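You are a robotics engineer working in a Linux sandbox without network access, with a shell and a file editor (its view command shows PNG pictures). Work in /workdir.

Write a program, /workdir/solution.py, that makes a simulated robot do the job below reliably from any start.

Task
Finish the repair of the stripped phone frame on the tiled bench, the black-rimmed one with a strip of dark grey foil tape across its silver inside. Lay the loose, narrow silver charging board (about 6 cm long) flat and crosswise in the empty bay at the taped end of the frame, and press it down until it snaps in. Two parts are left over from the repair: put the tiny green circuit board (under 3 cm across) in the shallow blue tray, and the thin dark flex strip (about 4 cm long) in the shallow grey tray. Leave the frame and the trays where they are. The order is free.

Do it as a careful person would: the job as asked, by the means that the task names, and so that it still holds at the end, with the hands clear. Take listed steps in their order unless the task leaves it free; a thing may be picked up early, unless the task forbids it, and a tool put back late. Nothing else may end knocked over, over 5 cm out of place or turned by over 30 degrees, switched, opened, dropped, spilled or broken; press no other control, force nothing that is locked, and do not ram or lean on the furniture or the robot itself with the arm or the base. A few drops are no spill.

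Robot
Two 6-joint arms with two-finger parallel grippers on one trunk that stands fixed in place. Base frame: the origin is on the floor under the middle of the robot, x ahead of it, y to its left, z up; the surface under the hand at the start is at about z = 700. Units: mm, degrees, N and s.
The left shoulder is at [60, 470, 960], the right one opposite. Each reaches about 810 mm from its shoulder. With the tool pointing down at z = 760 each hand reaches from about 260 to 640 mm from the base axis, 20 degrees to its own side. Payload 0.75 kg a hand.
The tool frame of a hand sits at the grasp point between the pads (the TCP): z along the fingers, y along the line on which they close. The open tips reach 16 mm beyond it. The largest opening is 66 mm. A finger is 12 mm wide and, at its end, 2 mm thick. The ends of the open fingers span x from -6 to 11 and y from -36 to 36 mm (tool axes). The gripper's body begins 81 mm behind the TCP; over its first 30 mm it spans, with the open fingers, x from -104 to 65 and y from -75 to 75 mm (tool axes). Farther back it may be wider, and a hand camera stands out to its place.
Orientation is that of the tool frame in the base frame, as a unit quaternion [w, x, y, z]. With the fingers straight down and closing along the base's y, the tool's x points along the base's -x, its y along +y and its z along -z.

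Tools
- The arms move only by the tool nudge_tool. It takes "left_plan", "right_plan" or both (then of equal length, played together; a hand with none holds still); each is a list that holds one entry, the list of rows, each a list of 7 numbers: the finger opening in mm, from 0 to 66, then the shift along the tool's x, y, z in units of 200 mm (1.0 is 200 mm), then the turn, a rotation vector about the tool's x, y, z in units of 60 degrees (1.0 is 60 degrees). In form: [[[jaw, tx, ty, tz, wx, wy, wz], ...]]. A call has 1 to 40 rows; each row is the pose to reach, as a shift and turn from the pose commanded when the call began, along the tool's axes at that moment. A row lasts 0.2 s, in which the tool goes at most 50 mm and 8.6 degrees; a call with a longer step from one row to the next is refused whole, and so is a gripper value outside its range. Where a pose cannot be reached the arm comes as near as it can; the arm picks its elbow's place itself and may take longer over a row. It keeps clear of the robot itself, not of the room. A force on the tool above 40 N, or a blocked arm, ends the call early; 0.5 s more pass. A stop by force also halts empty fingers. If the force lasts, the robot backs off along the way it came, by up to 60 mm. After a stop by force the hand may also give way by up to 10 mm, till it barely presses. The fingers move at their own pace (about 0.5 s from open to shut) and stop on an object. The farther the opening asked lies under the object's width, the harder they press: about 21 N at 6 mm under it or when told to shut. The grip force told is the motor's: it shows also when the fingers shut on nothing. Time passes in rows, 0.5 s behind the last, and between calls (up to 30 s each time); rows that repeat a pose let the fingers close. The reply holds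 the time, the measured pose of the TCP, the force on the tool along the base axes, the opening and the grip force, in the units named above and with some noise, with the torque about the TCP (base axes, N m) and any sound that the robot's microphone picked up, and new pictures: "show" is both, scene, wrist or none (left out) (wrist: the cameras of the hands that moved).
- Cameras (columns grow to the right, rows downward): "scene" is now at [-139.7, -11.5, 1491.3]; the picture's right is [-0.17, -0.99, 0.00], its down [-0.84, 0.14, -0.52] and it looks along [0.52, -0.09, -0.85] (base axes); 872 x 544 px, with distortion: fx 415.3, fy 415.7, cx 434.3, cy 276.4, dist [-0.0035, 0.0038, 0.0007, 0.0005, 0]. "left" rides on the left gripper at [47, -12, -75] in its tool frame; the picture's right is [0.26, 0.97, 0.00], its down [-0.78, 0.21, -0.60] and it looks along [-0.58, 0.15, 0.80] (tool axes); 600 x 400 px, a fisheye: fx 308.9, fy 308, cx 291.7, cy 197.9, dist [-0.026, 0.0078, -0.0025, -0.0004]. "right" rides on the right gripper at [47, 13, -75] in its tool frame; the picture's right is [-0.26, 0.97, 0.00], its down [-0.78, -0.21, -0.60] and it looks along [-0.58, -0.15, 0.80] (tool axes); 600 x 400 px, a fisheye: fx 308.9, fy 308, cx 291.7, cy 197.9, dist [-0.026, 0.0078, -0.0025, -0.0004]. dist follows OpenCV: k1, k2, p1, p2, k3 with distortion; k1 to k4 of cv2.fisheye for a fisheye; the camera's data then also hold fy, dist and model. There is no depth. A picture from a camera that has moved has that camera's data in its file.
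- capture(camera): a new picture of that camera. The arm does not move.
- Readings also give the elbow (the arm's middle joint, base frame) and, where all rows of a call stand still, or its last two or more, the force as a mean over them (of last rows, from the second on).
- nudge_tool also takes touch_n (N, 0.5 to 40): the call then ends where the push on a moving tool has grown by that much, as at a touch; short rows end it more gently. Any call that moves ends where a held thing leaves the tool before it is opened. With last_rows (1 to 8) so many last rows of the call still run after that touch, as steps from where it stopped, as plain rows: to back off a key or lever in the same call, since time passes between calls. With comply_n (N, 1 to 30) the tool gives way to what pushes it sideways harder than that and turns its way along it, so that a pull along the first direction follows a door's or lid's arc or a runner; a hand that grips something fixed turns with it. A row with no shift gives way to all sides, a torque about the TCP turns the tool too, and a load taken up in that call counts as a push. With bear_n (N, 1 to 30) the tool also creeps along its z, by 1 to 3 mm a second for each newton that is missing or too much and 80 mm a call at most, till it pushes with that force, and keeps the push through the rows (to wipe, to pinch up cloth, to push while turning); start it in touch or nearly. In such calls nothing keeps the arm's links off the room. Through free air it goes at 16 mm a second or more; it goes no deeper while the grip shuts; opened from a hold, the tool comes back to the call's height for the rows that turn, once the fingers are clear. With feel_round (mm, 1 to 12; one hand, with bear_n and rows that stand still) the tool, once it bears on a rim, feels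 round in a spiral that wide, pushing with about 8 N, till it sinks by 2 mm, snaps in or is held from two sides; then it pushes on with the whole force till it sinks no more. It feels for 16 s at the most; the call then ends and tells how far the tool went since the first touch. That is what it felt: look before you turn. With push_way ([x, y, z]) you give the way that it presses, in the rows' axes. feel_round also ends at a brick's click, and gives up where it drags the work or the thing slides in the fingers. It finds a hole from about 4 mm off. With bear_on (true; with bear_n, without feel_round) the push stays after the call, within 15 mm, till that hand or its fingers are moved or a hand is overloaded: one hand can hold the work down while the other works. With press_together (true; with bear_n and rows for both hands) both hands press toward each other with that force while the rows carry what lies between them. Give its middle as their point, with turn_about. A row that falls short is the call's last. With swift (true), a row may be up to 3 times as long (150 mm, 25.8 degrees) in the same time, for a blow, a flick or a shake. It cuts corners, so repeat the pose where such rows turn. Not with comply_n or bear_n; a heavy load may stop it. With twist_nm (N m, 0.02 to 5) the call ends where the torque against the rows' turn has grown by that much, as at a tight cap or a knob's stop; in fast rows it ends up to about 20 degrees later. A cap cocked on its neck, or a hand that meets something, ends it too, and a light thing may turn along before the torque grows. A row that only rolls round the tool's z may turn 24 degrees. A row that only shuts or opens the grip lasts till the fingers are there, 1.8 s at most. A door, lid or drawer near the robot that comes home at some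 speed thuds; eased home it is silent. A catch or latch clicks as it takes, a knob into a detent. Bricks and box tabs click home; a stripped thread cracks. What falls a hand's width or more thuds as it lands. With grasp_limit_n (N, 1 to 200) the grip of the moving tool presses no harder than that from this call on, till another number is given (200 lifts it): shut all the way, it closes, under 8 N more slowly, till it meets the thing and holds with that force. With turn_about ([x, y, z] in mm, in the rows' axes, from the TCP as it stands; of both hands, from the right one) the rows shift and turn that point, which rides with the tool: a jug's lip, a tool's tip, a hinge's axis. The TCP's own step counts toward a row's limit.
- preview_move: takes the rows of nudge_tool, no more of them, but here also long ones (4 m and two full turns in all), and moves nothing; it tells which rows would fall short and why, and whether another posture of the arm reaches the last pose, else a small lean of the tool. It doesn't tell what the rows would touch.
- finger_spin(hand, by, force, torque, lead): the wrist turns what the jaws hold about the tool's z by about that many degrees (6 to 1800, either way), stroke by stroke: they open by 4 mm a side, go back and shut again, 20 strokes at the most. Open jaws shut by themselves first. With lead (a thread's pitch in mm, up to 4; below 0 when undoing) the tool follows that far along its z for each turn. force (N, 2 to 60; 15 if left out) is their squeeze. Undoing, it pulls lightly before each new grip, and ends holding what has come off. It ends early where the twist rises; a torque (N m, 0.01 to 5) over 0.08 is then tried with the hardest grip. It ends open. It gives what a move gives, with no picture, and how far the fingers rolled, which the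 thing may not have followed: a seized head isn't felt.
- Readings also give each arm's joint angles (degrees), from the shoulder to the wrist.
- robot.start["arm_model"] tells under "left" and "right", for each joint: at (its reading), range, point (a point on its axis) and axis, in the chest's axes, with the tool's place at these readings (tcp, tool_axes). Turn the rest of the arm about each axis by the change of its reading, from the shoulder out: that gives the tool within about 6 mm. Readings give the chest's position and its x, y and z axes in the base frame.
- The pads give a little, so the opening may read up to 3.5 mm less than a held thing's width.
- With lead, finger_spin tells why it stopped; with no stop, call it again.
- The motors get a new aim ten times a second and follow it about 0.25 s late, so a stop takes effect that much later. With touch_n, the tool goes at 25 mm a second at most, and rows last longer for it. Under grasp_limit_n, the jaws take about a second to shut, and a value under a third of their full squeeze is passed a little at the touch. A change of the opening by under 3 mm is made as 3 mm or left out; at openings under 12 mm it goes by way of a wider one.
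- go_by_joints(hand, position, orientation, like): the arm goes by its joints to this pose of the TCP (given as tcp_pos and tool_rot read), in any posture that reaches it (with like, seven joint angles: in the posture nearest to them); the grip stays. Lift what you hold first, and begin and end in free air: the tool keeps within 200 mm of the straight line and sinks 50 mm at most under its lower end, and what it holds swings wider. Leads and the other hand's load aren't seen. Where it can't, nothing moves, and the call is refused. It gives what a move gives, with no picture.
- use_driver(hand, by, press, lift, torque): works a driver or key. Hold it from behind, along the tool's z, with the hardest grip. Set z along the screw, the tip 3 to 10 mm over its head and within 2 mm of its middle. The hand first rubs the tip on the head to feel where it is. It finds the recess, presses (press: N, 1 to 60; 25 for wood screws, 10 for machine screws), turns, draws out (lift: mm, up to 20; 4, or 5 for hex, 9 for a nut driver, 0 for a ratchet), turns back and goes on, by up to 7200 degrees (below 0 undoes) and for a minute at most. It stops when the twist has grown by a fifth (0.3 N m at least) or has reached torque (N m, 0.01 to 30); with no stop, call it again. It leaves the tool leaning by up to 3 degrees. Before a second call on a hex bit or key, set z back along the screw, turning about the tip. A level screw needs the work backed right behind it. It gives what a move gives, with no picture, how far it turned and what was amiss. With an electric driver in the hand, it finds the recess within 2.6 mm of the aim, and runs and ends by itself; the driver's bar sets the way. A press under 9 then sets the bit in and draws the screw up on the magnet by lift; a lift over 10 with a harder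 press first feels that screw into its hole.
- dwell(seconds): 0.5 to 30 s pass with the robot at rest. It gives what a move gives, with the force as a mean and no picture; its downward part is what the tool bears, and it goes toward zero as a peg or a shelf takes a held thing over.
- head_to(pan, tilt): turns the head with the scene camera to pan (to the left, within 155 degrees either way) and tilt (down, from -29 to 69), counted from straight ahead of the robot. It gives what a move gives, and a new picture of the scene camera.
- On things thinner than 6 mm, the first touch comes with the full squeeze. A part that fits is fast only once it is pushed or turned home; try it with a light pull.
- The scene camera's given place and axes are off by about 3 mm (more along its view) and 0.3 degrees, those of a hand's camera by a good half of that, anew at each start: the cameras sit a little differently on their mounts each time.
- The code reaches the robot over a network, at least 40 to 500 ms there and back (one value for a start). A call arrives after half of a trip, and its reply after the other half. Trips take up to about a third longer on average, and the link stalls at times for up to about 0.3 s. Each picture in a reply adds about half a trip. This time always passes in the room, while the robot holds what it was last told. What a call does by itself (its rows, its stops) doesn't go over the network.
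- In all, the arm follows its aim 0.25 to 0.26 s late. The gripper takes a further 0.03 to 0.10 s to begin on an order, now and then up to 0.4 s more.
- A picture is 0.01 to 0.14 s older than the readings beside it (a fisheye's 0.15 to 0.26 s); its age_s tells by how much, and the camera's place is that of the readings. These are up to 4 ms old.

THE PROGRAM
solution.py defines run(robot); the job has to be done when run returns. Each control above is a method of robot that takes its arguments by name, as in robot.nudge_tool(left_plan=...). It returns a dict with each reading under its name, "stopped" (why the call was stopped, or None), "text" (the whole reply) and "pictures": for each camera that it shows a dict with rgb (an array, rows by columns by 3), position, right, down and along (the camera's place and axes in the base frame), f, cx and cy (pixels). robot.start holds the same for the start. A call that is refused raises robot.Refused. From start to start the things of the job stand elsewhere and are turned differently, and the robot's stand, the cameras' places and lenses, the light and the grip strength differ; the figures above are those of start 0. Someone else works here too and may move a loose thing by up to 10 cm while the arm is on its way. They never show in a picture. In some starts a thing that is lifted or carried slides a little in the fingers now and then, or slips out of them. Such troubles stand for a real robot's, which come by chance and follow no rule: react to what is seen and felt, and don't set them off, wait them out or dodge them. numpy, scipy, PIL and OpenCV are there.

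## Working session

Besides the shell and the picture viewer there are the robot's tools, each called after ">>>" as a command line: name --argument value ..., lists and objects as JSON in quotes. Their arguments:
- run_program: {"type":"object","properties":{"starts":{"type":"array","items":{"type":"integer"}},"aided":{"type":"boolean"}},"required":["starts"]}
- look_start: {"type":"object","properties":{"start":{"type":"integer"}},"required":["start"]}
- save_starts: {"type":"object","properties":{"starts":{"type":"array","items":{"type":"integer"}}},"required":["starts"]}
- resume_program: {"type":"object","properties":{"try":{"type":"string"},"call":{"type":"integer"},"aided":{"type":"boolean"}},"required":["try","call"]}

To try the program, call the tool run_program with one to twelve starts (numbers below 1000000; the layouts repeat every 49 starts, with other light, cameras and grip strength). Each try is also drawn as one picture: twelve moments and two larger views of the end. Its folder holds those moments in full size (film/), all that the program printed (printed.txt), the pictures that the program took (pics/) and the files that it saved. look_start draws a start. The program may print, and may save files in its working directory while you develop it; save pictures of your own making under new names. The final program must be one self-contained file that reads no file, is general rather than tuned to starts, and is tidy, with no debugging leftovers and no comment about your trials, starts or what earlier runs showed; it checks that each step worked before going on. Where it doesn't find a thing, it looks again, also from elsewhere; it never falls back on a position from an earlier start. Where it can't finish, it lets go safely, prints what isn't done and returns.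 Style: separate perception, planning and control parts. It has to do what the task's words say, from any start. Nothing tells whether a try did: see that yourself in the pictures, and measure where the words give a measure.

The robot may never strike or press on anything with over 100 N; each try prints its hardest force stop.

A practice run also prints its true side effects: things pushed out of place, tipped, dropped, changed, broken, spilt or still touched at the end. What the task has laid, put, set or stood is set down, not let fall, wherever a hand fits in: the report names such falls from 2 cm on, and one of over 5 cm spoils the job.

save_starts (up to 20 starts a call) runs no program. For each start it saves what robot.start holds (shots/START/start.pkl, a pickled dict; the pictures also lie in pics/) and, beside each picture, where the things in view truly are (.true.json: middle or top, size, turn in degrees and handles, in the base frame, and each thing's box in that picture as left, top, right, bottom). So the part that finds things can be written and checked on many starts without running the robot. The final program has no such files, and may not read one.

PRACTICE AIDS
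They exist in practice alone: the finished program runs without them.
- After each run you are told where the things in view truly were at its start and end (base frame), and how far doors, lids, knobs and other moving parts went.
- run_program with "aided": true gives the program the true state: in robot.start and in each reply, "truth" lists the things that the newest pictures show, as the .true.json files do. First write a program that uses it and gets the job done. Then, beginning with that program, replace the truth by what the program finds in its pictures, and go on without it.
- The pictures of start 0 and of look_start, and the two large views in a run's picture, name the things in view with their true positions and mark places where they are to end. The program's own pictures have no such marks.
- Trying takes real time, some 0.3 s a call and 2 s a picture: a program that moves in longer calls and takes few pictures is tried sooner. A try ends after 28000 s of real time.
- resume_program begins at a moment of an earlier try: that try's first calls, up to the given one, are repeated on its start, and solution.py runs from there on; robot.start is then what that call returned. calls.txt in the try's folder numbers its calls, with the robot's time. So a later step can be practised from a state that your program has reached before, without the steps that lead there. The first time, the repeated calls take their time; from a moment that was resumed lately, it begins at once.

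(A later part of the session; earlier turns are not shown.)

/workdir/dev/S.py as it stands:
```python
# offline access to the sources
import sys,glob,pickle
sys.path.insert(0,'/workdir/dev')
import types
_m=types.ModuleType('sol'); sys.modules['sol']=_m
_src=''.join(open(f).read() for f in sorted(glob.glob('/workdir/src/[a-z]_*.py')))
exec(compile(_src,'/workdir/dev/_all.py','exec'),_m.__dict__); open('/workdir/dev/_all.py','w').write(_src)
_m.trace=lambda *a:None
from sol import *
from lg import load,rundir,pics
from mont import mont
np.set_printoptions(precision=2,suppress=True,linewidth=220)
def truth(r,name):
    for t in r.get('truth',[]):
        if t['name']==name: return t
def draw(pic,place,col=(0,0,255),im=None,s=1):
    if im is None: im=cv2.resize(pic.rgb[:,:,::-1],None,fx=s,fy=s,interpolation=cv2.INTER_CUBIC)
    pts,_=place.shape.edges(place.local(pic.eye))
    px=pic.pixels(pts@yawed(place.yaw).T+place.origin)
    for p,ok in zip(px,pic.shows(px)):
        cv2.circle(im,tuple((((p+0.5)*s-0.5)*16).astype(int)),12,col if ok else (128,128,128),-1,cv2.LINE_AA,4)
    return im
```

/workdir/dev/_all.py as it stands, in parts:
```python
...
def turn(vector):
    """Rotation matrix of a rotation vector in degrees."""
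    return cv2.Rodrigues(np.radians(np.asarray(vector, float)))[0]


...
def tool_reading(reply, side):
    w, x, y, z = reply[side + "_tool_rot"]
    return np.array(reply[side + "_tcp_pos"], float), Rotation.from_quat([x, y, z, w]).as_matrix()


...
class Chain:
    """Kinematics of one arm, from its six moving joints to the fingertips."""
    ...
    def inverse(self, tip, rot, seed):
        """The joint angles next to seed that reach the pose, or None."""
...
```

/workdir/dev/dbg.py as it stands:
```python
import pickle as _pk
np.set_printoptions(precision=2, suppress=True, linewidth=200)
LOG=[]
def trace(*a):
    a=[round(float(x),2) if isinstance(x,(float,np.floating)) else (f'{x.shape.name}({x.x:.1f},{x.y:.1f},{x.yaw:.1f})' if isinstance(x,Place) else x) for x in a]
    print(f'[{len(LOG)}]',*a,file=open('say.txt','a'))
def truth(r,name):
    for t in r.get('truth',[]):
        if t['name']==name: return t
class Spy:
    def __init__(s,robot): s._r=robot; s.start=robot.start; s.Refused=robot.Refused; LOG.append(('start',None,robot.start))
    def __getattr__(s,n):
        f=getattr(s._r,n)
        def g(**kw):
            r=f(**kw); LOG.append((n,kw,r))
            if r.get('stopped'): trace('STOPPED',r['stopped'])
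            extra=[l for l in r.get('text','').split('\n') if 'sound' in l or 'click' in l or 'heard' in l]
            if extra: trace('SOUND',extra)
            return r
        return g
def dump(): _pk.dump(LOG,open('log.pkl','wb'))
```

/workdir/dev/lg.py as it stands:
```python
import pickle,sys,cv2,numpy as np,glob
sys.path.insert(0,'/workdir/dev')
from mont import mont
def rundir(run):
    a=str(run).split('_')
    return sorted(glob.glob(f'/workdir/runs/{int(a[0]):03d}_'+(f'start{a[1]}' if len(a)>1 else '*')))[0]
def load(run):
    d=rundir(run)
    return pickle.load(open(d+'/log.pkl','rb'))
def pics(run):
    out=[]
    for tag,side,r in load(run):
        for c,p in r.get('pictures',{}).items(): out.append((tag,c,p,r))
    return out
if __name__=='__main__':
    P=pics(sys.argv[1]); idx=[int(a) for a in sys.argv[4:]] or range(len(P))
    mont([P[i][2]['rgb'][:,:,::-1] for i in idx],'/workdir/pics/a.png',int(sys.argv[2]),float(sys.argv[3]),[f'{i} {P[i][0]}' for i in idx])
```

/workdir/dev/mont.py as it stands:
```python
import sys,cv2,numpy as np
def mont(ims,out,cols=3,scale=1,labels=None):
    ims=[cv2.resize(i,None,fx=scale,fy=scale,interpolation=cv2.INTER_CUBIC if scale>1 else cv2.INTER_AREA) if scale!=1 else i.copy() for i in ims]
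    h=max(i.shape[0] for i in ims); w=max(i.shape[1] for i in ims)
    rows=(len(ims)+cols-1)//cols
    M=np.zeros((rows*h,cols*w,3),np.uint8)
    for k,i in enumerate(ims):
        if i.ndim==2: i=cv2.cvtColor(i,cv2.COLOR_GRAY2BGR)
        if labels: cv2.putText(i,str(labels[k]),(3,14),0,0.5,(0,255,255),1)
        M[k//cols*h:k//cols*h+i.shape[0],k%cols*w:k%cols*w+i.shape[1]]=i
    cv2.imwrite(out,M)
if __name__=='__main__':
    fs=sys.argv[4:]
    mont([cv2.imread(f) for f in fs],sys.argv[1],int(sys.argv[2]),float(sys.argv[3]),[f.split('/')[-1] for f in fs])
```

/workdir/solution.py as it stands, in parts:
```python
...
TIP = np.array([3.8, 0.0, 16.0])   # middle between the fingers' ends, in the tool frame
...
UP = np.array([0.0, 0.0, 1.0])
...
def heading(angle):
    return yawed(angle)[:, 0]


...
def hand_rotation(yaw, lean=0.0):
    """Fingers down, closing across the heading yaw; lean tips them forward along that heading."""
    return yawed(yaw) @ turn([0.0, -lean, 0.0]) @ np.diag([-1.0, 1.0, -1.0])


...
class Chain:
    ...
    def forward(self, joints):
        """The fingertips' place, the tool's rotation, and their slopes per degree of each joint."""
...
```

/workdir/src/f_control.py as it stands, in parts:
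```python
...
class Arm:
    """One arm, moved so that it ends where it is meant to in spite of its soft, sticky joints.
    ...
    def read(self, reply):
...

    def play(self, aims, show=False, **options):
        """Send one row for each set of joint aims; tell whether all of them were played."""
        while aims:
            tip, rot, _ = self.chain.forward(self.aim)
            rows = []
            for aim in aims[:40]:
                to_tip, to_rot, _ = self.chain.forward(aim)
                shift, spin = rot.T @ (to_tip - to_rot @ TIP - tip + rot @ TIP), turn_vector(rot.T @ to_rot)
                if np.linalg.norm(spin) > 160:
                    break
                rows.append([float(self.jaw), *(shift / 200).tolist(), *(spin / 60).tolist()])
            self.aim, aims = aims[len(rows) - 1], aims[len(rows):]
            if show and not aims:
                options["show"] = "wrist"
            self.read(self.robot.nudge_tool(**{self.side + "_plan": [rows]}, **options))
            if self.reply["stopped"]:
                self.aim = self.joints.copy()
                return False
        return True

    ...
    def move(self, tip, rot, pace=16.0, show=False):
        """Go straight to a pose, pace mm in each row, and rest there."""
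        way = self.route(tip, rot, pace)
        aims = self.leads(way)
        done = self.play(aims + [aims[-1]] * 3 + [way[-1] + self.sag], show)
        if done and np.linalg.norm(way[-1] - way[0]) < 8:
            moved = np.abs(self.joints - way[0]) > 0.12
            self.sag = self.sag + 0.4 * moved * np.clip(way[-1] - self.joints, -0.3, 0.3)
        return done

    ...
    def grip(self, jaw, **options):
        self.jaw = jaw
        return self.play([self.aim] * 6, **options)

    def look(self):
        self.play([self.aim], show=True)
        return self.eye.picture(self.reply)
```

View /workdir/pics/a.png

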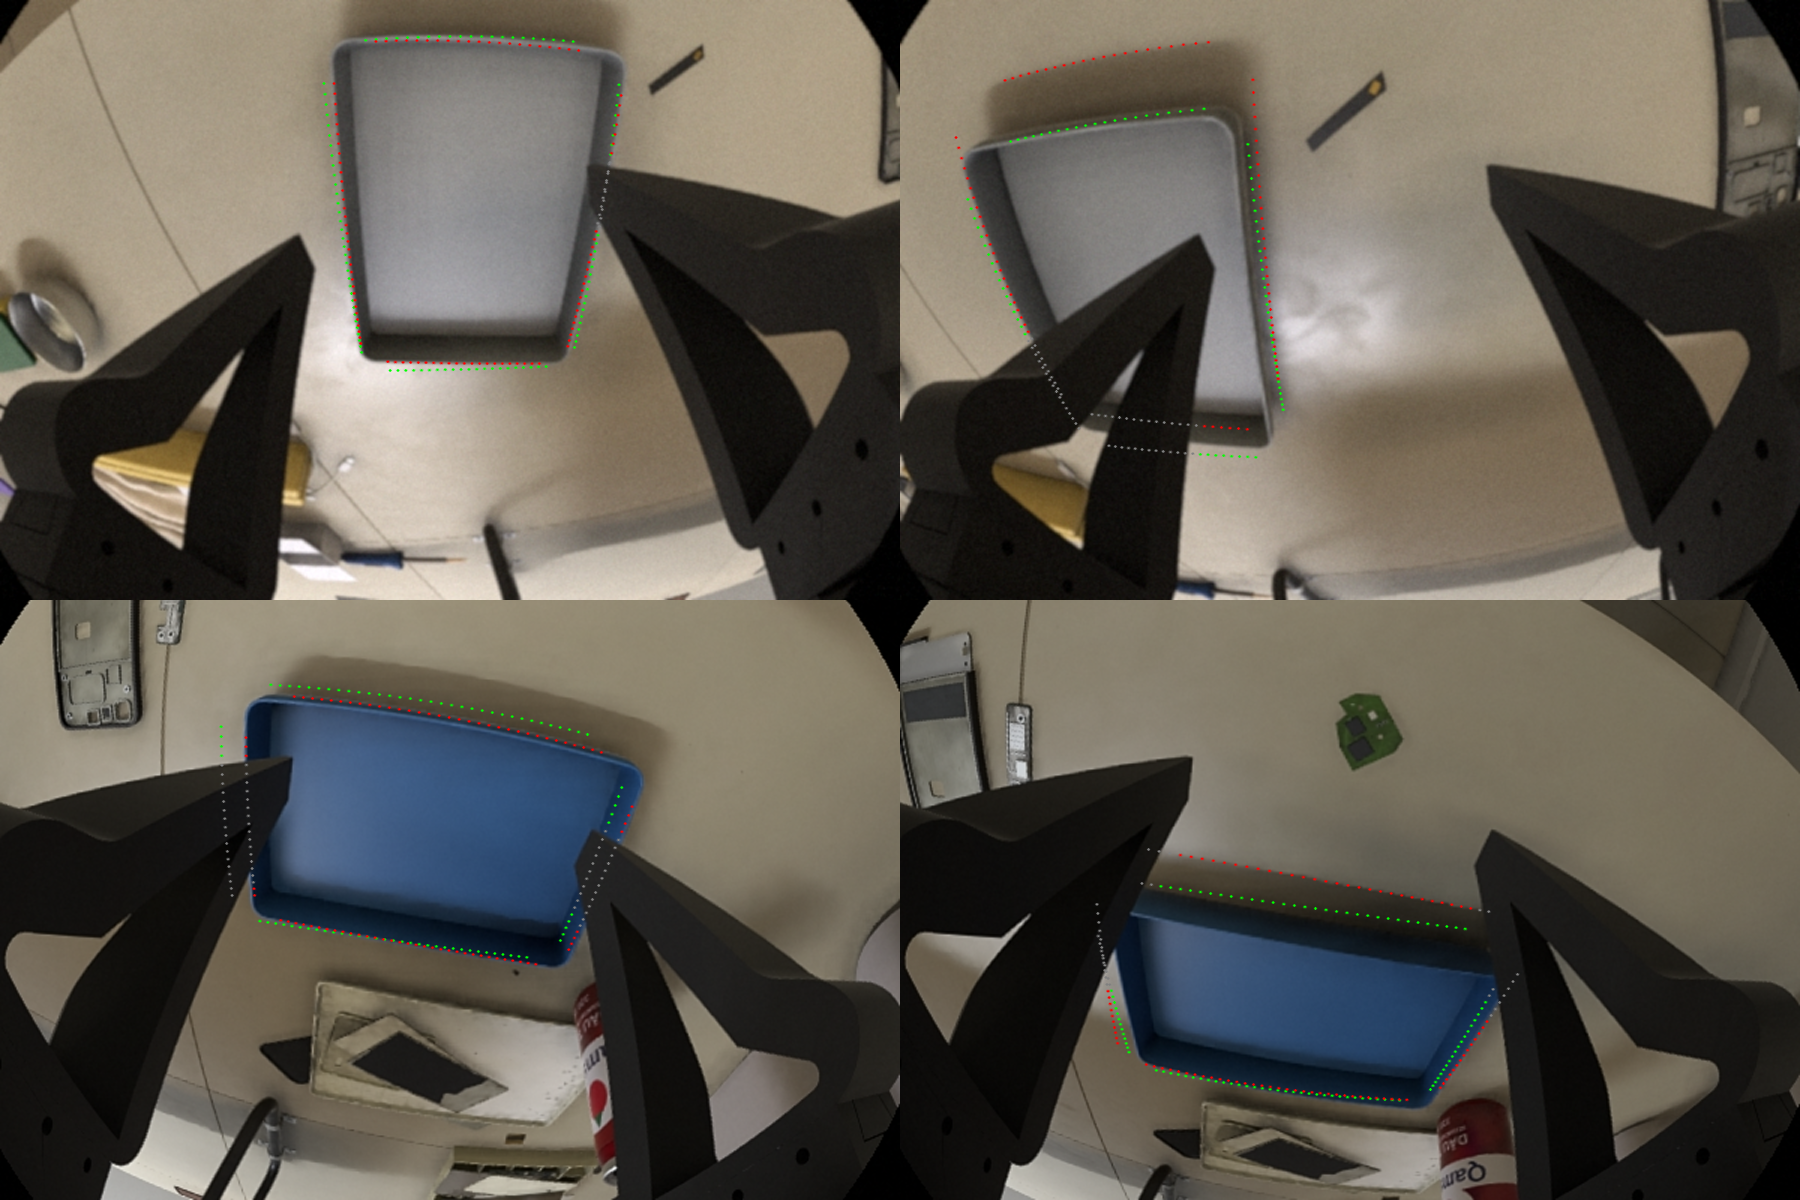

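```bash
cd /workdir; python3 - <<'E'
s=open('src/f_control.py').read()
s=s.replace('''    def play(self, aims''','''    def engage(self):
        """Command the pose that the arm stands in, so that the aims from here on are known exactly."""
        self.aim = self.joints.copy()
        tip, rot, _ = self.chain.forward(self.aim)
        x, y, z, w = Rotation.from_matrix(rot).as_quat().tolist()
        self.read(self.robot.go_by_joints(hand=self.side, position=(tip - rot @ TIP).tolist(), orientation=[w, x, y, z],
                                          like=list(self.reply[self.side + "_joint angles"])))

    def play(self, aims''')
s=s.replace('''        if done and np.linalg.norm(way[-1] - way[0]) < 8:
            moved = np.abs(self.joints - way[0]) > 0.12
            self.sag = self.sag + 0.4 * moved * np.clip(way[-1] - self.joints, -0.3, 0.3)
''','''        trace("move", self.side, "step", way[-1] - way[0], "miss", self.joints - way[-1], self.tip - tip)
''')
open('src/f_control.py','w').write(s)
E
cat > dev/e2.py <<'E'
def run(robot):
    robot=Spy(robot)
    try: main(robot)
    finally: dump()
def main(robot):
    st=robot.start
    for side,names in (('right',['black flex strip','stripped phone frame']),('left',['small circuit board','charging board'])):
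        A=Arm(robot,side); q0=A.joints.copy(); A.engage(); trace('engaged',A.joints-q0,A.reply['text'][:80]); home=A.tip.copy()
        c=np.array(truth(st,names[0])['centre'])
        A.move(np.array([c[0],c[1],800.]),hand_rotation(0),show=True)
        A.grip(30,show=True); A.grip(66)
        for name in names:
            t=truth(st,name)
            for yaw,lean in ((0,0),(45,0),(90,0),(90,15),(45,-12),(0,18),(-45,0),(-90,0),(-90,15),(0,-12)):
                t=truth(A.reply,name) or t
                c=np.array(t['centre'])
                if 'frame' in name: c=c+heading(t['yaw'])*-50
                p=np.array([c[0],c[1],735.])+heading(yaw)*(8 if 'frame' not in name else 20)
                try: A.move(p,hand_rotation(yaw,lean))
                except Trouble: continue
                A.look(); trace('VIEW',name,yaw,lean)
            A.move(A.tip+40*UP,hand_rotation(0))
        if side=='right':
            p=np.array([380,-250,760.])
            A.move(p,hand_rotation(0))
            for k in range(4): A.play([A.aim]); trace('still',A.tip-p,A.joints)
            for d in ([0,1,0],[1,0,0],[0,0,-1]):
                for k in range(8):
                    A.read(robot.nudge_tool(right_plan=[[[66,*(hand_rotation(0).T@d*1.0/200).tolist(),0,0,0]]*3]))
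                    trace('step',d,A.tip-p,A.joints,A.reply['right_joint angles'])
            A.engage()
        A.move(home,hand_rotation(0))
E
cat src/a_* src/b_* src/c_* src/d_* src/f_* dev/dbg.py dev/e2.py > solution.py
```

```text
(no output)
```

>>> run_program --starts '[15,4]' --aided true

```text
start 15: the program ran to its end; ended at 293 s after 124 calls; force stops 0; side effects: none; picture: runs/009_start15/film.png
truly, at the start (base frame, mm): stripped phone frame middle [381.0, -30.0, 703.0], turned 8.0 degrees; small circuit board middle [320.0, 182.0, 701.0], turned 50.0 degrees; board tray top [474.0, 194.0, 702.0], turned -85.0 degrees; black flex strip middle [375.0, -238.0, 701.0], turned -36.0 degrees; scrap tray top [436.0, -359.0, 702.0], turned 166.0 degrees; grey scrap tray middle [436.0, -359.0, 712.0], turned 166.0 degrees; blue board tray middle [474.0, 194.0, 712.0], turned -85.0 degrees; charging board middle [370.0, 30.0, 702.0], turned -90.0 degrees; foil tape tail middle [341.0, -15.0, 702.0], turned to 0.2 degrees (shut 0.0, open 100.0); foil tape tail middle [343.0, -31.0, 702.0], turned to -0.2 degrees (shut 0.0, open 100.0); gold phone back cover middle [809.0, -318.0, 961.0], turned -147.0 degrees; foil tape strip middle [346.0, -51.0, 702.0], turned 8.0 degrees; dark phone frame middle [821.0, -342.0, 955.0], turned -152.0 degrees; empty red can middle [566.0, 354.0, 768.0], turned -132.0 degrees; narrow charger lead tip middle [593.0, -543.0, 703.0], turned 179.0 degrees; wide charger lead tip middle [659.0, -518.0, 703.0], turned 135.0 degrees
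truly, at the end (base frame, mm): stripped phone frame middle [381.0, -30.0, 703.0], turned 8.0 degrees; small circuit board middle [320.0, 182.0, 701.0], turned 50.0 degrees; board tray top [474.0, 194.0, 702.0], turned -85.0 degrees; black flex strip middle [375.0, -238.0, 701.0], turned -36.0 degrees; scrap tray top [436.0, -359.0, 702.0], turned 166.0 degrees; grey scrap tray middle [436.0, -359.0, 712.0], turned 166.0 degrees; blue board tray middle [474.0, 194.0, 712.0], turned -85.0 degrees; charging board middle [370.0, 30.0, 702.0], turned -90.0 degrees; far board catch middle [315.0, -7.0, 703.0], slid to -0.0 (shut 0.0, open 1.0); foil tape tail middle [341.0, -15.0, 702.0], turned to 0.2 degrees (shut 0.0, open 100.0); foil tape tail middle [343.0, -31.0, 702.0], turned to -0.2 degrees (shut 0.0, open 100.0); foil tape strip middle [346.0, -51.0, 702.0], turned 8.0 degrees; gold phone back cover middle [809.0, -318.0, 961.0], turned -147.0 degrees; near board catch middle [324.0, -70.0, 703.0], slid to -0.0 (shut 0.0, open 1.0); dark phone frame middle [821.0, -342.0, 955.0], turned -152.0 degrees; empty red can middle [566.0, 354.0, 768.0], turned -132.0 degrees
truly, parts that move: foil tape tail turns from 0 (shut) to 100 (open) degrees: 0.2 at the start, 0.2 to 0.2 on the way, 0.2 at the end; foil tape tail turns from 0 (shut) to 100 (open) degrees: -0.2 at the start, -0.2 to -0.2 on the way, -0.2 at the end; near board catch slides from 0 (shut) to 1 (open) mm: -0 at the start, -0 to -0 on the way, -0 at the end; far board catch slides from 0 (shut) to 1 (open) mm: -0 at the start, -0 to -0 on the way, -0 at the end

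start 4: the program ran to its end; ended at 203 s after 104 calls; force stops 0; side effects: soda can tipped; soda can was pushed out of place; picture: runs/009_start4/film.png
truly, at the start (base frame, mm): stripped phone frame middle [446.0, 4.0, 703.0], turned -97.0 degrees; small circuit board middle [446.0, 303.0, 701.0], turned 100.0 degrees; board tray top [541.0, 210.0, 702.0], turned 91.0 degrees; black flex strip middle [407.0, -140.0, 701.0], turned -104.0 degrees; scrap tray top [534.0, -223.0, 702.0], turned -12.0 degrees; blue board tray middle [541.0, 210.0, 712.0], turned 91.0 degrees; charging board middle [420.0, 130.0, 702.0], turned -90.0 degrees; foil tape strip middle [435.0, 44.0, 702.0], turned -97.0 degrees; foil tape tail middle [455.0, 41.0, 702.0], turned to -0.2 degrees (shut 0.0, open 100.0); foil tape tail middle [471.0, 39.0, 702.0], turned to 0.2 degrees (shut 0.0, open 100.0); empty red can middle [616.0, 454.0, 768.0], turned -132.0 degrees; grey scrap tray middle [534.0, -223.0, 712.0], turned -12.0 degrees; white backlight panel middle [717.0, 326.0, 713.0], turned -128.0 degrees; small ivory phone shell middle [729.0, 301.0, 709.0], turned -95.0 degrees; half-peeled display middle [742.0, 354.0, 712.0], turned -122.0 degrees; white tablet back cover middle [731.0, 372.0, 707.0], turned -89.0 degrees
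truly, at the end (base frame, mm): stripped phone frame middle [446.0, 4.0, 703.0], turned -97.0 degrees; small circuit board middle [518.0, 365.0, 701.0], turned 102.0 degrees; board tray top [552.0, 210.0, 702.0], turned 86.0 degrees; black flex strip middle [407.0, -140.0, 701.0], turned -104.0 degrees; scrap tray top [534.0, -223.0, 702.0], turned -12.0 degrees; charging board middle [420.0, 130.0, 702.0], turned -90.0 degrees; blue board tray middle [552.0, 210.0, 712.0], turned 86.0 degrees; near board catch middle [422.0, 70.0, 703.0], slid to -0.0 (shut 0.0, open 1.0); empty red can middle [517.0, 455.0, 726.0], turned 55.0 degrees; foil tape strip middle [435.0, 44.0, 702.0], turned -97.0 degrees; foil tape tail middle [455.0, 41.0, 702.0], turned to -0.2 degrees (shut 0.0, open 100.0); foil tape tail middle [471.0, 39.0, 702.0], turned to 0.2 degrees (shut 0.0, open 100.0); grey scrap tray middle [534.0, -223.0, 712.0], turned -12.0 degrees; white backlight panel middle [717.0, 326.0, 713.0], turned -128.0 degrees; small ivory phone shell middle [729.0, 301.0, 709.0], turned -95.0 degrees; half-peeled display middle [742.0, 354.0, 712.0], turned -122.0 degrees
truly, parts that move: foil tape tail turns from 0 (shut) to 100 (open) degrees: -0.2 at the start, -0.2 to -0.2 on the way, -0.2 at the end; foil tape tail turns from 0 (shut) to 100 (open) degrees: 0.2 at the start, 0.2 to 0.2 on the way, 0.2 at the end; near board catch slides from 0 (shut) to 1 (open) mm: -0 at the start, -0 to -0 on the way, -0 at the end; far board catch slides from 0 (shut) to 1 (open) mm: -0 at the start, -0 to -0 on the way, -0 at the end; foil tape tail turns from 0 (shut) to 100 (open) degrees: 0.2 at the start, 0.2 to 0.2 on the way, 0.2 at the end
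```

```bash
cd /workdir; grep -v VIEW runs/009_start15/say.txt | cut -c1-190 | head -90
```

```text
[2] engaged [-0.02  0.24 -0.01  0.01  0.13 -0.02] time: 0.9
left_tcp_pos: [393.1, 140.9, 946.3]
left_tool_rot: [-0.005, 0.001, 1.0
[3] move right step [ 15.97  -1.55  29.32   0.06 -29.01  16.05] miss [-0.1   0.79  0.32  0.19  0.07 -0.  ] [-3.79 -2.94 -6.53]
[6] move right step [-0.59  8.95 -0.96 -0.09 -9.07 -0.65] miss [-0.23  0.94  0.14  0.25  0.34 -0.66] [-4.45 -4.41 -6.91]
[8] move right step [  1.49  -0.69  -0.61  -0.3   -0.12 -43.04] miss [-0.18  0.69  0.05  0.26 -0.07 -0.3 ] [-1.92 -2.21 -4.96]
[10] move right step [  1.28  -1.2    1.    -0.31  -0.48 -43.56] miss [ 0.05  0.76  0.13 -0.02  0.14  0.23] [-3.84 -2.58 -5.65]
[12] move right step [ -6.93  -3.33   7.45  27.   -10.14 -30.22] miss [ 0.04  0.82  0.01 -0.39  0.02  0.53] [-3.02 -2.21 -5.84]
[14] move right step [  6.71   8.7  -20.63 -28.97  27.92  75.93] miss [ 0.04  0.81  0.29  0.07  0.   -0.07] [-4.57 -2.9  -6.42]
[16] move right step [  4.24 -11.83  24.68 -32.72 -36.02  79.43] miss [-0.03  0.65  0.12 -0.55  0.03  0.66] [-1.88 -2.86 -4.7 ]
[18] move right step [ -7.06   2.81 -10.77  35.18  17.27   5.9 ] miss [ 0.07  0.93  0.31  0.13 -0.09 -0.  ] [-5.22 -2.62 -7.28]
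[20] move right step [ 0.2  -1.96  1.91 -0.14 -1.12 45.28] miss [-0.02  0.71  0.09  0.14  0.04 -0.29] [-3.11 -1.91 -5.03]
[22] move right step [  6.31   4.36  -8.9  -14.47  14.59  16.52] miss [-0.07  0.9   0.14  0.15  0.3  -0.01] [-4.3  -4.01 -6.23]
[24] move right step [  -9.16    1.44   -5.31   21.95    2.3  -114.27] miss [ 0.12  0.99  0.15 -0.17  0.08  0.4 ] [-4.79 -2.59 -7.24]
[26] move right step [  3.41 -11.7   10.83  -7.72 -10.78   8.32] miss [-0.11  0.77  0.18  0.22  0.06 -0.38] [-3.36 -2.57 -5.9 ]
[27] move right step [ 20.34  22.43 -38.37  -0.22  14.92  20.63] miss [-0.06  0.84  0.72  0.13 -0.1  -0.24] [ -4.24  -6.47 -10.73]
[29] move right step [  1.69   1.09  -4.62  -0.16   2.09 -43.11] miss [-0.01  0.93  0.37 -0.11  0.16  0.01] [ -3.21  -5.93 -10.2 ]
[31] move right step [  1.94  -1.53   0.88   0.07  -0.81 -43.07] miss [ 0.09  1.42  0.08 -0.12 -0.06  0.31] [ -3.48  -5.   -13.41]
[33] move right step [ -3.39  -8.65  16.31  13.15 -20.81 -12.94] miss [ 0.03  1.16  0.42  0.04 -0.03  0.05] [ -4.55  -6.04 -12.54]
[35] move right step [  0.47  17.87 -39.65 -10.9   43.76  54.34] miss [-0.    1.01  0.42 -0.    0.03 -0.05] [ -3.51  -5.38 -10.98]
[37] move right step [  5.78 -18.78  37.05 -25.   -37.86  66.56] miss [ 0.06  1.13  0.53  0.06 -0.26  0.17] [ -4.17  -5.97 -12.5 ]
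[39] move right step [-6.95  0.46 -6.03 22.63 10.49 22.7 ] miss [ 0.1   1.25  0.3   0.13  0.12 -0.16] [ -5.31  -5.49 -12.21]
[41] move right step [ 1.17 -3.66  4.76 -0.18 -2.68 46.35] miss [ 0.01  1.36  0.05 -0.08  0.01 -0.02] [ -3.1   -4.98 -11.88]
[43] move right step [  3.32   7.78 -17.38  -7.87  21.37   6.46] miss [ 0.14  1.1   0.3  -0.17 -0.03  0.3 ] [ -3.53  -4.97 -10.52]
[45] move right step [  -7.99    1.3    -5.37   17.92   -2.65 -104.98] miss [-0.07  1.32 -0.06  0.11  0.    0.02] [ -2.85  -3.97 -11.65]
[47] move right step [  3.93 -11.23  12.76 -10.04 -10.53   7.65] miss [ 0.02  1.36  0.24 -0.06 -0.11 -0.18] [ -3.36  -4.94 -13.29]
[48] move right step [-21.55 -20.02  37.33   0.05 -18.79 -21.36] miss [ 0.11  0.91  0.07  0.06  0.1  -0.05] [-3.96 -1.57 -6.34]
[49] still [-3.96 -1.57 -6.24] [ 34.3   28.35 110.65   0.1   42.12  34.07]
[50] still [-3.96 -1.57 -6.24] [ 34.3   28.35 110.65   0.1   42.12  34.07]
[51] still [-3.96 -1.57 -6.14] [ 34.3   28.34 110.65   0.1   42.13  34.07]
[52] still [-3.96 -1.57 -6.14] [ 34.3   28.34 110.65   0.1   42.13  34.07]
[53] step [0, 1, 0] [-3.86 -1.47 -5.94] [ 34.31  28.33 110.62   0.1   42.18  34.07] [34.4, 28.3, 0.0, 110.7, 0.0, 42.1, 34.2]
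[54] step [0, 1, 0] [-4.26 -1.11 -5.94] [ 34.44  28.34 110.59  -0.03  42.26  34.19] [34.4, 28.3, 0.0, 110.7, 0.0, 42.2, 34.2]
[55] step [0, 1, 0] [-3.96 -0.78 -5.74] [ 34.4   28.34 110.54   0.1   42.25  34.05] [34.4, 28.3, 0.0, 110.6, 0.0, 42.2, 34.2]
[56] step [0, 1, 0] [-4.22  0.22 -5.44] [ 34.58  28.29 110.54   0.01  42.2   34.29] [34.6, 28.3, 0.0, 110.5, 0.0, 42.3, 34.4]
[57] step [0, 1, 0] [-3.92  1.12 -5.34] [ 34.66  28.37 110.35   0.02  42.31  34.38] [34.7, 28.3, 0.0, 110.4, 0.0, 42.3, 34.4]
[58] step [0, 1, 0] [-3.99  1.72 -4.95] [ 34.78  28.3  110.36  -0.08  42.26  34.56] [34.8, 28.3, 0.0, 110.4, 0.0, 42.3, 34.5]
[59] step [0, 1, 0] [-4.09  2.66 -4.85] [ 34.84  28.32 110.31   0.06  42.24  34.52] [34.9, 28.3, 0.0, 110.3, 0.0, 42.3, 34.6]
[60] step [0, 1, 0] [-3.66  4.36 -4.16] [ 35.05  28.34 110.06  -0.03  42.37  34.79] [35.0, 28.3, 0.0, 110.0, 0.0, 42.5, 34.8]
[61] step [1, 0, 0] [-3.59  4.56 -3.85] [ 35.03  28.36 109.93   0.07  42.57  34.7 ] [35.0, 28.3, 0.0, 110.0, 0.0, 42.6, 34.8]
[62] step [1, 0, 0] [-3.09  4.96 -3.45] [ 35.04  28.39 109.77   0.07  42.71  34.71] [35.1, 28.3, 0.0, 109.8, 0.0, 42.7, 34.8]
[63] step [1, 0, 0] [-1.73  5.89 -2.47] [ 35.05  28.33 109.59   0.01  42.69  34.77] [35.0, 28.3, 0.0, 109.6, 0.0, 42.8, 34.8]
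[64] step [1, 0, 0] [-0.93  6.39 -2.27] [ 35.05  28.42 109.35   0.01  42.84  34.76] [35.0, 28.4, 0.0, 109.4, 0.0, 42.8, 34.8]
[65] step [1, 0, 0] [ 0.4   5.6  -1.78] [ 34.88  28.39 109.28  -0.08  42.85  34.78] [34.8, 28.4, 0.0, 109.2, 0.0, 43.0, 34.7]
[66] step [1, 0, 0] [ 2.4   5.9  -1.68] [ 34.75  28.61 108.82  -0.09  43.09  34.65] [34.7, 28.6, 0.0, 108.9, 0.0, 43.1, 34.6]
[67] step [1, 0, 0] [ 3.3   5.8  -1.88] [ 34.66  28.72 108.65  -0.09  43.15  34.56] [34.6, 28.6, 0.0, 108.8, 0.0, 43.1, 34.5]
[68] step [1, 0, 0] [ 3.9   6.2  -1.08] [ 34.66  28.7  108.46  -0.09  43.35  34.56] [34.6, 28.7, 0.0, 108.5, 0.0, 43.4, 34.5]
[69] step [0, 0, -1] [ 4.1   6.2  -1.48] [ 34.64  28.78 108.42  -0.09  43.32  34.55] [34.6, 28.8, 0.0, 108.4, 0.0, 43.4, 34.5]
[70] step [0, 0, -1] [ 3.97  5.96 -2.77] [ 34.64  29.01 108.34  -0.13  43.33  34.58] [34.6, 29.0, 0.0, 108.4, 0.0, 43.4, 34.5]
[71] step [0, 0, -1] [ 4.04  6.06 -3.36] [ 34.61  29.15 108.23  -0.04  43.39  34.48] [34.6, 29.1, 0.0, 108.3, 0.0, 43.3, 34.5]
[72] step [0, 0, -1] [ 4.47  6.16 -4.77] [ 34.63  29.35 108.23  -0.13  43.1   34.56] [34.6, 29.3, 0.0, 108.3, 0.0, 43.1, 34.5]
[73] step [0, 0, -1] [ 4.97  6.4  -4.77] [ 34.56  29.39 108.15   0.01  43.07  34.4 ] [34.6, 29.3, 0.0, 108.2, 0.0, 43.0, 34.5]
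[74] step [0, 0, -1] [ 5.4   6.7  -6.28] [ 34.6   29.62 108.12  -0.09  42.78  34.5 ] [34.6, 29.6, 0.0, 108.2, 0.0, 42.7, 34.5]
[75] step [0, 0, -1] [ 5.27  6.7  -7.17] [ 34.57  29.78 108.06   0.01  42.78  34.41] [34.6, 29.7, 0.0, 108.2, 0.0, 42.7, 34.5]
[76] step [0, 0, -1] [ 5.27  6.6  -8.17] [ 34.56  29.91 108.08   0.01  42.62  34.4 ] [34.6, 29.9, 0.0, 108.1, 0.0, 42.5, 34.5]
[78] move right step [-14.54  -7.04 -27.02   0.01  33.49 -14.42] miss [-0.08  0.98  0.23  0.11  0.09 -0.1 ] [-2.03 -0.96 -8.99]
[79] engaged [-0.19  0.2  -0.07  0.16  0.03 -0.22] time: 169.3
left_tcp_pos: [394.1, 141.8, 945.0]
left_tool_rot: [-0.006, 0.001, 1
[80] move left step [  3.08  -2.45  32.04  -0.14 -30.4    3.2 ] miss [ 0.19  1.12  0.05 -0.14  0.13  0.17] [-3.42  2.4  -7.74]
[83] move left step [-1.08  8.64 -0.57  0.16 -9.22 -1.08] miss [-0.24  0.95 -0.    0.04  0.19 -0.28] [-1.92  4.32 -6.44]
[85] move left step [-0.24 -1.93  2.1  -0.02 -1.34 44.78] miss [ 0.02  0.87  0.27 -0.02 -0.16 -0.04] [-3.53  3.56 -6.7 ]
[87] move left step [ 0.52 -1.81  1.73  0.   -0.92 45.6 ] miss [-0.04  0.69  0.34  0.04 -0.23 -0.23] [-3.07  3.46 -5.64]
[89] move left step [  5.27   5.29 -11.1  -11.46  17.45  13.22] miss [-0.16  0.82  0.09  0.22  0.26 -0.34] [-2.76  4.31 -5.53]
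[91] move left step [-12.21  -4.83   8.25  30.04 -14.28 -79.58] miss [ 0.09  0.73  0.49 -0.02 -0.27  0.24] [-4.71  3.53 -6.46]
[93] move left step [ 14.95  -4.09   8.15 -54.36 -14.26  15.98] miss [ 0.15  0.72  0.3  -0.18 -0.11  0.23] [-3.51  3.2  -5.8 ]
[95] move left step [ -6.85   3.   -11.39  35.67  13.89 -83.3 ] miss [ 0.06  0.84  0.21  0.29 -0.12 -0.2 ] [-3.85  2.6  -6.44]
[97] move left step [  1.18  -1.19   0.53  -0.34  -0.28 -43.52] miss [-0.02  0.66  0.5  -0.06 -0.13  0.19] [-3.79  4.83 -6.14]
[99] move left step [ -5.84  -4.25   9.33  26.58 -14.24 -29.61] miss [0.03 0.76 0.1  0.01 0.1  0.03] [-3.31  2.61 -5.54]
[101] move left step [ -0.89   7.41 -17.93 -16.41  26.96 105.61] miss [ 0.    1.05  0.06  0.06  0.01 -0.23] [-3.56  3.   -7.25]
[103] move left step [  4.43 -11.01   9.25 -10.28  -8.75  11.65] miss [-0.16  0.7   0.48  0.16 -0.29 -0.16] [-2.93  4.06 -6.4 ]
[104] move left step [  7.25  27.15 -48.12  -0.17  20.07   7.27] miss [-0.    1.12  0.03 -0.01  0.41  0.  ] [ -3.66   5.05 -10.63]
[106] move left step [-0.21 -2.98  3.74 -0.08 -2.43 44.83] miss [ 0.11  1.49  0.29  0.04 -0.01  0.12] [ -5.64   5.65 -15.21]
[108] move left step [ 0.37 -2.97  2.8   0.07 -1.61 45.41] miss [-0.06  1.3   0.67  0.07 -0.11  0.06] [ -5.11   7.61 -14.89]
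[110] move left step [  3.33  10.   -22.37  -8.18  23.3    5.16] miss [ 0.01  1.21  0.43 -0.02 -0.15 -0.19] [ -3.64   5.63 -13.02]
[112] move left step [ -8.58 -11.37  20.06  22.09 -22.97 -62.47] miss [-0.01  1.42  0.29  0.03  0.11  0.1 ] [ -5.35   6.01 -14.46]
[114] move left step [ 11.11  -5.09   8.18 -35.24 -12.11 -13.41] miss [-0.07  1.49  0.18  0.05 -0.02  0.13] [ -3.22   6.49 -14.8 ]
[116] move left step [ -5.22   5.33 -16.25  21.16  16.55 -63.85] miss [ 0.05  1.32 -0.08  0.1   0.2   0.08] [ -3.9    4.05 -12.1 ]
[118] move left step [  0.87  -1.69   0.76  -0.11  -0.26 -44.16] miss [-0.1   1.7  -0.11  0.02  0.39  0.05] [ -3.63   6.85 -15.48]
[120] move left step [ -3.56  -9.37  17.38  13.68 -21.01 -12.83] miss [ 0.14  1.47  0.27 -0.09  0.02  0.06] [ -5.8    5.64 -15.24]
[122] move left step [ -1.88  12.98 -30.12  -3.98  34.4   94.51] miss [-0.04  1.04  0.63 -0.16 -0.15 -0.02] [ -3.87   6.13 -12.65]
[124] move left step [  3.6  -12.7   16.09  -9.26 -12.84   6.31] miss [-0.11  1.67  0.19  0.15  0.09 -0.18] [ -3.99   6.39 -16.36]
[125] move left step [ -9.15 -27.76  12.74  -0.15  13.08  -9.07] miss [ 0.14  0.79  0.49 -0.01 -0.15  0.02] [-2.43  0.9  -8.89]
```

View /workdir/runs/009_start4/film.png

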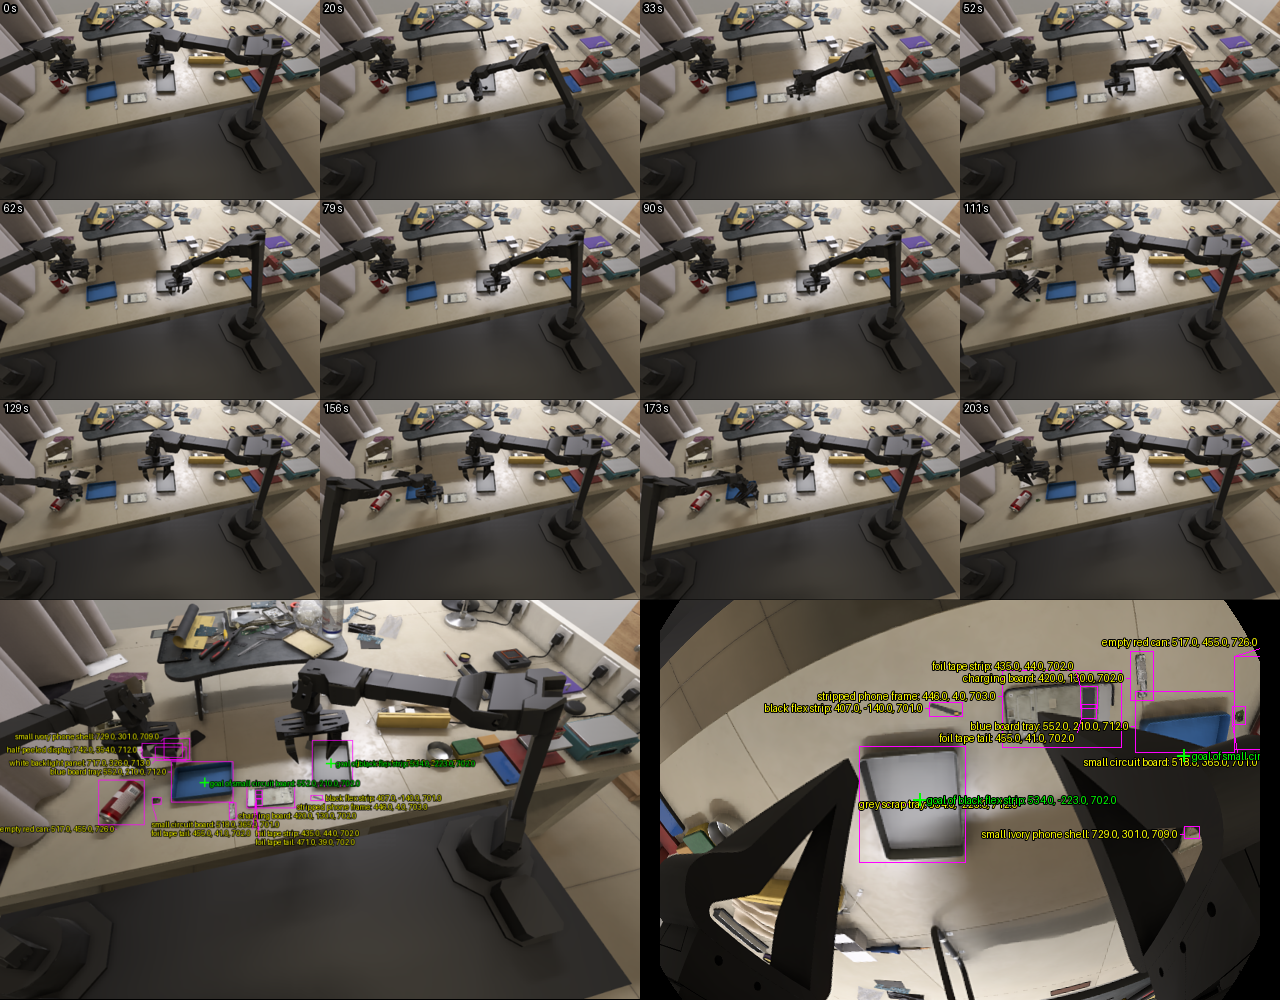

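```bash
cd /workdir; cat > dev/jm.py <<'E'
from S import *
def moves(run):
    L=load(run); st=L[0][2]; out=[]
    for side in ('right','left'):
        ch=Chain(side,st)
        def rd(r):
            tcp,rot=tool_reading(r,side); told=np.array(r[side+'_joint angles'])[Chain.MOVING]
            x=ch.inverse(tcp+rot@TIP,rot,told); return told if x is None else x
        q=rd(st); a=q; tcp=None
        for i,(n,kw,r) in enumerate(L[1:],2):
            if n=='go_by_joints' and kw['hand']==side:
                w,x,y,z=kw['orientation']; rot=Rotation.from_quat([x,y,z,w]).as_matrix(); tcp=np.array(kw['position']); q=rd(r); continue
            if side+'_plan' not in kw: continue
            rows=np.array(kw[side+'_plan'][0]); A=[]
            for row in rows:
                R=rot@turn(row[4:]*60); p=tcp+rot@row[1:4]*200
                a=ch.inverse(p+R@TIP,R,a); A.append(a)
            rot,tcp=R,p; q2=rd(r)
            if r['stopped']: tcp,rot=tool_reading(r,side)
            else: out.append(dict(run=run,i=i,side=side,ch=ch,q0=q,q1=q2,A=np.array(A),r=r))
            q=q2
    return out
def feats(ch,q):
    rot,shift,axes,points=np.eye(3),np.zeros(3),[],[]
    for axis,point,angle in zip(ch.axes,ch.points,q-ch.home):
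        axes.append(rot@axis); points.append(rot@point+shift); step=turn(axis*angle); shift,rot=shift+rot@(point-step@point),rot@step
    tip=rot@ch.tip+shift; R=rot@ch.rot
    P=[points[2],points[4],tip,tip+100*R[:,0]]
    return np.array([[a@np.cross(p-o,-UP)/1000 for p in P] for a,o in zip(axes,points)])
if __name__=='__main__':
    M=[m for r in ('9_15','9_4') for m in moves(r) if len(m['A'])>6]
    for j in range(6):
        X=[];Y=[];G=[]
        for m in M:
            d=m['q1'][j]-m['q0'][j]
            if abs(d)<0.6: continue
            f=feats(m['ch'],m['q1'])[j]; s=np.sign(d)
            cols={0:[],1:[0,1,2],2:[1,2],3:[2,3],4:[2,3],5:[]}[j]
            X.append([s,1,*f[cols]]+([s*f[2]] if j in(1,2) else [])); Y.append(m['q1'][j]-m['A'][-2][j]); G.append((m['run'],m['side']))
        X,Y=np.array(X),np.array(Y); c=np.linalg.lstsq(X,Y,rcond=None)[0]; res=Y-X@c
        print(j,len(Y),c,'rms',res.std().round(3),{g:(res[[h==g for h in G]].mean().round(2),(res*X[:,0])[[h==g for h in G]].mean().round(2)) for g in sorted(set(G))})
    ch=M[0]['ch']; print(ch.points,ch.axes)
E
python3 dev/jm.py | sed 's/np.float64//g'
```

```text
0 74 [-0.12 -0.01] rms 0.106 {('9_15', 'left'): ((-0.0), (0.0)), ('9_15', 'right'): ((0.02), (0.02)), ('9_4', 'left'): ((-0.03), (-0.02)), ('9_4', 'right'): ((0.02), (-0.01))}
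1 79 [-0.25 -0.69 16.71 -4.68  0.52 -1.89] rms 0.438 {('9_15', 'left'): ((0.02), (-0.05)), ('9_15', 'right'): ((-0.12), (0.03)), ('9_4', 'left'): ((0.02), (-0.1)), ('9_4', 'right'): ((0.13), (0.21))}
2 85 [-0.53 -0.29  2.58  0.    0.87] rms 0.245 {('9_15', 'left'): ((-0.02), (0.01)), ('9_15', 'right'): ((-0.06), (-0.09)), ('9_4', 'left'): ((0.1), (0.02)), ('9_4', 'right'): ((-0.04), (0.09))}
3 49 [-0.09  0.    2.66 -0.9 ] rms 0.153 {('9_15', 'left'): ((0.02), (0.0)), ('9_15', 'right'): ((-0.05), (0.0)), ('9_4', 'left'): ((0.05), (0.02)), ('9_4', 'right'): ((-0.05), (-0.05))}
4 82 [-0.11 -0.01  0.36 -0.33] rms 0.168 {('9_15', 'left'): ((0.01), (-0.02)), ('9_15', 'right'): ((0.05), (-0.03)), ('9_4', 'left'): ((-0.07), (0.02)), ('9_4', 'right'): ((0.02), (0.04))}
5 85 [-0.14 -0.03] rms 0.218 {('9_15', 'left'): ((0.01), (-0.03)), ('9_15', 'right'): ((0.04), (-0.0)), ('9_4', 'left'): ((-0.05), (0.01)), ('9_4', 'right'): ((0.0), (0.04))}
[[  59.8 -470.1  912. ]
 [  59.8 -470.1  960.1]
 [ 224.4 -409.9 1210.7]
 [ 407.1 -343.1 1164. ]
 [ 498.4 -309.7 1140.7]
 [ 496.9 -310.3 1036. ]] [[ 0.    0.    1.  ]
 [-0.34  0.94  0.  ]
 [-0.34  0.94  0.  ]
 [ 0.91  0.33 -0.23]
 [-0.34  0.94 -0.  ]
 [-0.01 -0.01 -1.  ]]
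```

```bash
cd /workdir; cat > dev/t.py <<'E'
from jm import *
M=[m for r in ('9_15','9_4') for m in moves(r) if len(m['A'])>6]
for j in (1,2):
  print('joint',j)
  rows=[]
  for m in M:
    d=m['q1'][j]-m['q0'][j]
    if abs(d)<0.6: continue
    f=feats(m['ch'],m['q1'])[j]
    rows.append((np.sign(d),round(f[1],2),m['run'],m['side'][0],m['i'],round(d,1),f[:3]*1000,round(m['q1'][j]-m['A'][-2][j],2),round(m['q1'][j]-m['A'][-1][j],2)))
  rows.sort(key=lambda r:r[:2])
  for r in rows[::2]: print(r[2],r[3],r[4],r[5],r[6].round(),r[7],r[8])
E
python3 dev/t.py
```

```text
joint 1
9_15 r 16 -11.2 [195. 348. 392.] 2.13 1.05
9_15 l 99 -3.5 [197. 356. 388.] 2.24 1.16
9_15 r 20 -1.3 [205. 384. 383.] 2.19 1.11
9_15 r 3 -0.8 [173. 394. 387.] 0.11 1.19
9_15 l 80 -1.3 [172. 391. 384.] 0.44 1.52
9_15 l 91 -4.1 [211. 387. 379.] 2.21 1.13
9_4 r 28 -8.6 [193. 389. 382.] 1.92 0.84
9_4 l 73 -11.3 [226. 415. 471.] 2.54 1.46
9_4 r 16 -14.4 [237. 439. 476.] 2.55 1.47
9_4 r 58 -10.8 [154. 451. 444.] 0.25 1.33
9_4 l 100 -5.2 [247. 465. 493.] 2.62 1.54
9_15 l 125 -27.0 [179. 470. 463.] 2.28 1.19
9_4 l 67 -1.1 [245. 465. 461.] 2.6 1.52
9_4 l 83 -12.5 [236. 473. 464.] 2.46 1.38
9_4 r 26 -10.5 [241. 482. 474.] 2.73 1.65
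9_4 l 88 -1.2 [254. 485. 482.] 2.54 1.46
9_15 r 41 -2.3 [257. 491. 489.] 2.84 1.76
9_15 l 120 -7.9 [264. 501. 536.] 2.95 1.87
9_4 l 104 -11.0 [249. 496. 487.] 2.78 1.7
9_15 r 47 -9.9 [261. 519. 511.] 2.84 1.76
9_15 l 112 -9.9 [277. 530. 527.] 2.9 1.82
9_15 l 124 -11.0 [272. 538. 528.] 3.15 2.07
9_15 r 6 9.9 [214. 400. 392.] 0.26 1.34
9_15 l 95 3.8 [213. 399. 392.] 0.16 1.24
9_15 l 89 6.1 [226. 421. 376.] 0.14 1.22
9_15 l 101 8.5 [229. 428. 387.] 0.37 1.45
9_15 r 24 2.4 [234. 437. 392.] 0.31 1.39
9_4 r 3 18.1 [228. 483. 475.] 0.47 1.55
9_4 l 65 6.3 [248. 475. 468.] 0.24 1.32
9_4 l 75 7.2 [250. 478. 469.] 0.23 1.31
9_4 l 71 3.0 [262. 501. 466.] 0.27 1.35
9_15 r 39 1.7 [263. 505. 500.] 0.57 1.65
9_4 l 96 6.4 [263. 506. 497.] 0.41 1.49
9_4 r 24 2.1 [271. 521. 479.] 2.69 1.61
9_15 r 29 2.0 [275. 533. 524.] 0.25 1.33
9_15 r 43 8.9 [279. 538. 488.] 0.42 1.5
9_4 r 14 13.8 [278. 535. 482.] 0.48 1.56
9_15 r 45 2.6 [285. 551. 516.] 0.64 1.72
9_15 l 110 11.2 [295. 574. 524.] 0.53 1.61
9_15 r 35 18.9 [296. 577. 524.] 0.33 1.41
joint 2
9_15 r 18 -10.5 [  0. 182. 177.] 0.73 0.31
9_15 r 22 -8.8 [  0. 193. 154.] 0.56 0.14
9_15 r 24 -5.2 [  0. 204. 158.] 0.57 0.15
9_15 l 101 -17.9 [  0. 198. 158.] 0.48 0.06
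9_15 r 14 -20.3 [  0. 209. 157.] 0.71 0.29
9_4 l 65 -12.7 [  0. 227. 220.] 0.68 0.26
9_4 l 75 -17.6 [  0. 228. 219.] 0.91 0.49
9_4 r 8 -1.0 [  0. 237. 230.] 0.76 0.34
9_4 l 71 -6.7 [  0. 239. 204.] 0.63 0.21
9_4 l 96 -15.8 [  0. 243. 234.] 0.69 0.27
9_4 r 24 -4.3 [  0. 250. 207.] 0.37 -0.05
9_4 l 90 -14.0 [  0. 252. 209.] 0.73 0.31
9_15 r 43 -17.1 [  0. 258. 208.] 0.72 0.3
9_4 r 14 -28.8 [  0. 258. 205.] 0.42 -0.0
9_15 r 45 -5.4 [  0. 266. 231.] 0.36 -0.06
9_15 r 35 -39.2 [  0. 281. 228.] 0.84 0.42
9_15 l 122 -29.5 [  0. 278. 241.] 1.05 0.63
9_4 r 58 -30.0 [  0. 297. 290.] 0.49 0.07
9_15 l 93 8.4 [  0. 154. 188.] -0.12 0.3
9_15 l 99 9.4 [  0. 159. 191.] -0.32 0.1
9_15 r 20 2.0 [  0. 179. 178.] -0.33 0.09
9_15 l 91 8.7 [  0. 176. 168.] 0.07 0.49
9_15 r 10 1.1 [  0. 186. 180.] -0.29 0.13
9_15 r 26 11.0 [  0. 203. 196.] -0.24 0.18
9_15 l 103 9.7 [  0. 200. 194.] 0.06 0.48
9_4 r 28 24.2 [  0. 196. 190.] 0.25 0.67
9_4 l 79 2.8 [  0. 215. 216.] -0.1 0.32
9_15 r 3 29.6 [  0. 221. 213.] -0.1 0.32
9_4 r 20 2.7 [  0. 223. 221.] -0.17 0.25
9_4 l 77 2.3 [  0. 223. 217.] 0.1 0.52
9_15 r 33 16.7 [  0. 227. 265.] 0.0 0.42
9_15 r 41 4.8 [  0. 234. 232.] -0.37 0.05
9_4 l 60 14.5 [  0. 232. 223.] 0.06 0.48
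9_15 l 114 8.4 [  0. 240. 265.] -0.24 0.18
9_4 r 26 13.4 [  0. 241. 233.] -0.19 0.23
9_4 l 86 2.8 [  0. 236. 230.] 0.38 0.8
9_4 l 98 1.2 [  0. 241. 232.] -0.25 0.17
9_15 l 112 20.4 [  0. 254. 250.] -0.13 0.29
9_4 l 104 14.9 [  0. 247. 239.] 0.02 0.44
9_15 r 47 13.0 [  0. 258. 250.] -0.18 0.24
9_15 l 118 0.7 [  0. 265. 254.] -0.53 -0.11
9_15 l 124 16.3 [  0. 266. 256.] -0.24 0.19
9_4 l 105 7.6 [  0. 289. 281.] 1.08 0.66
```

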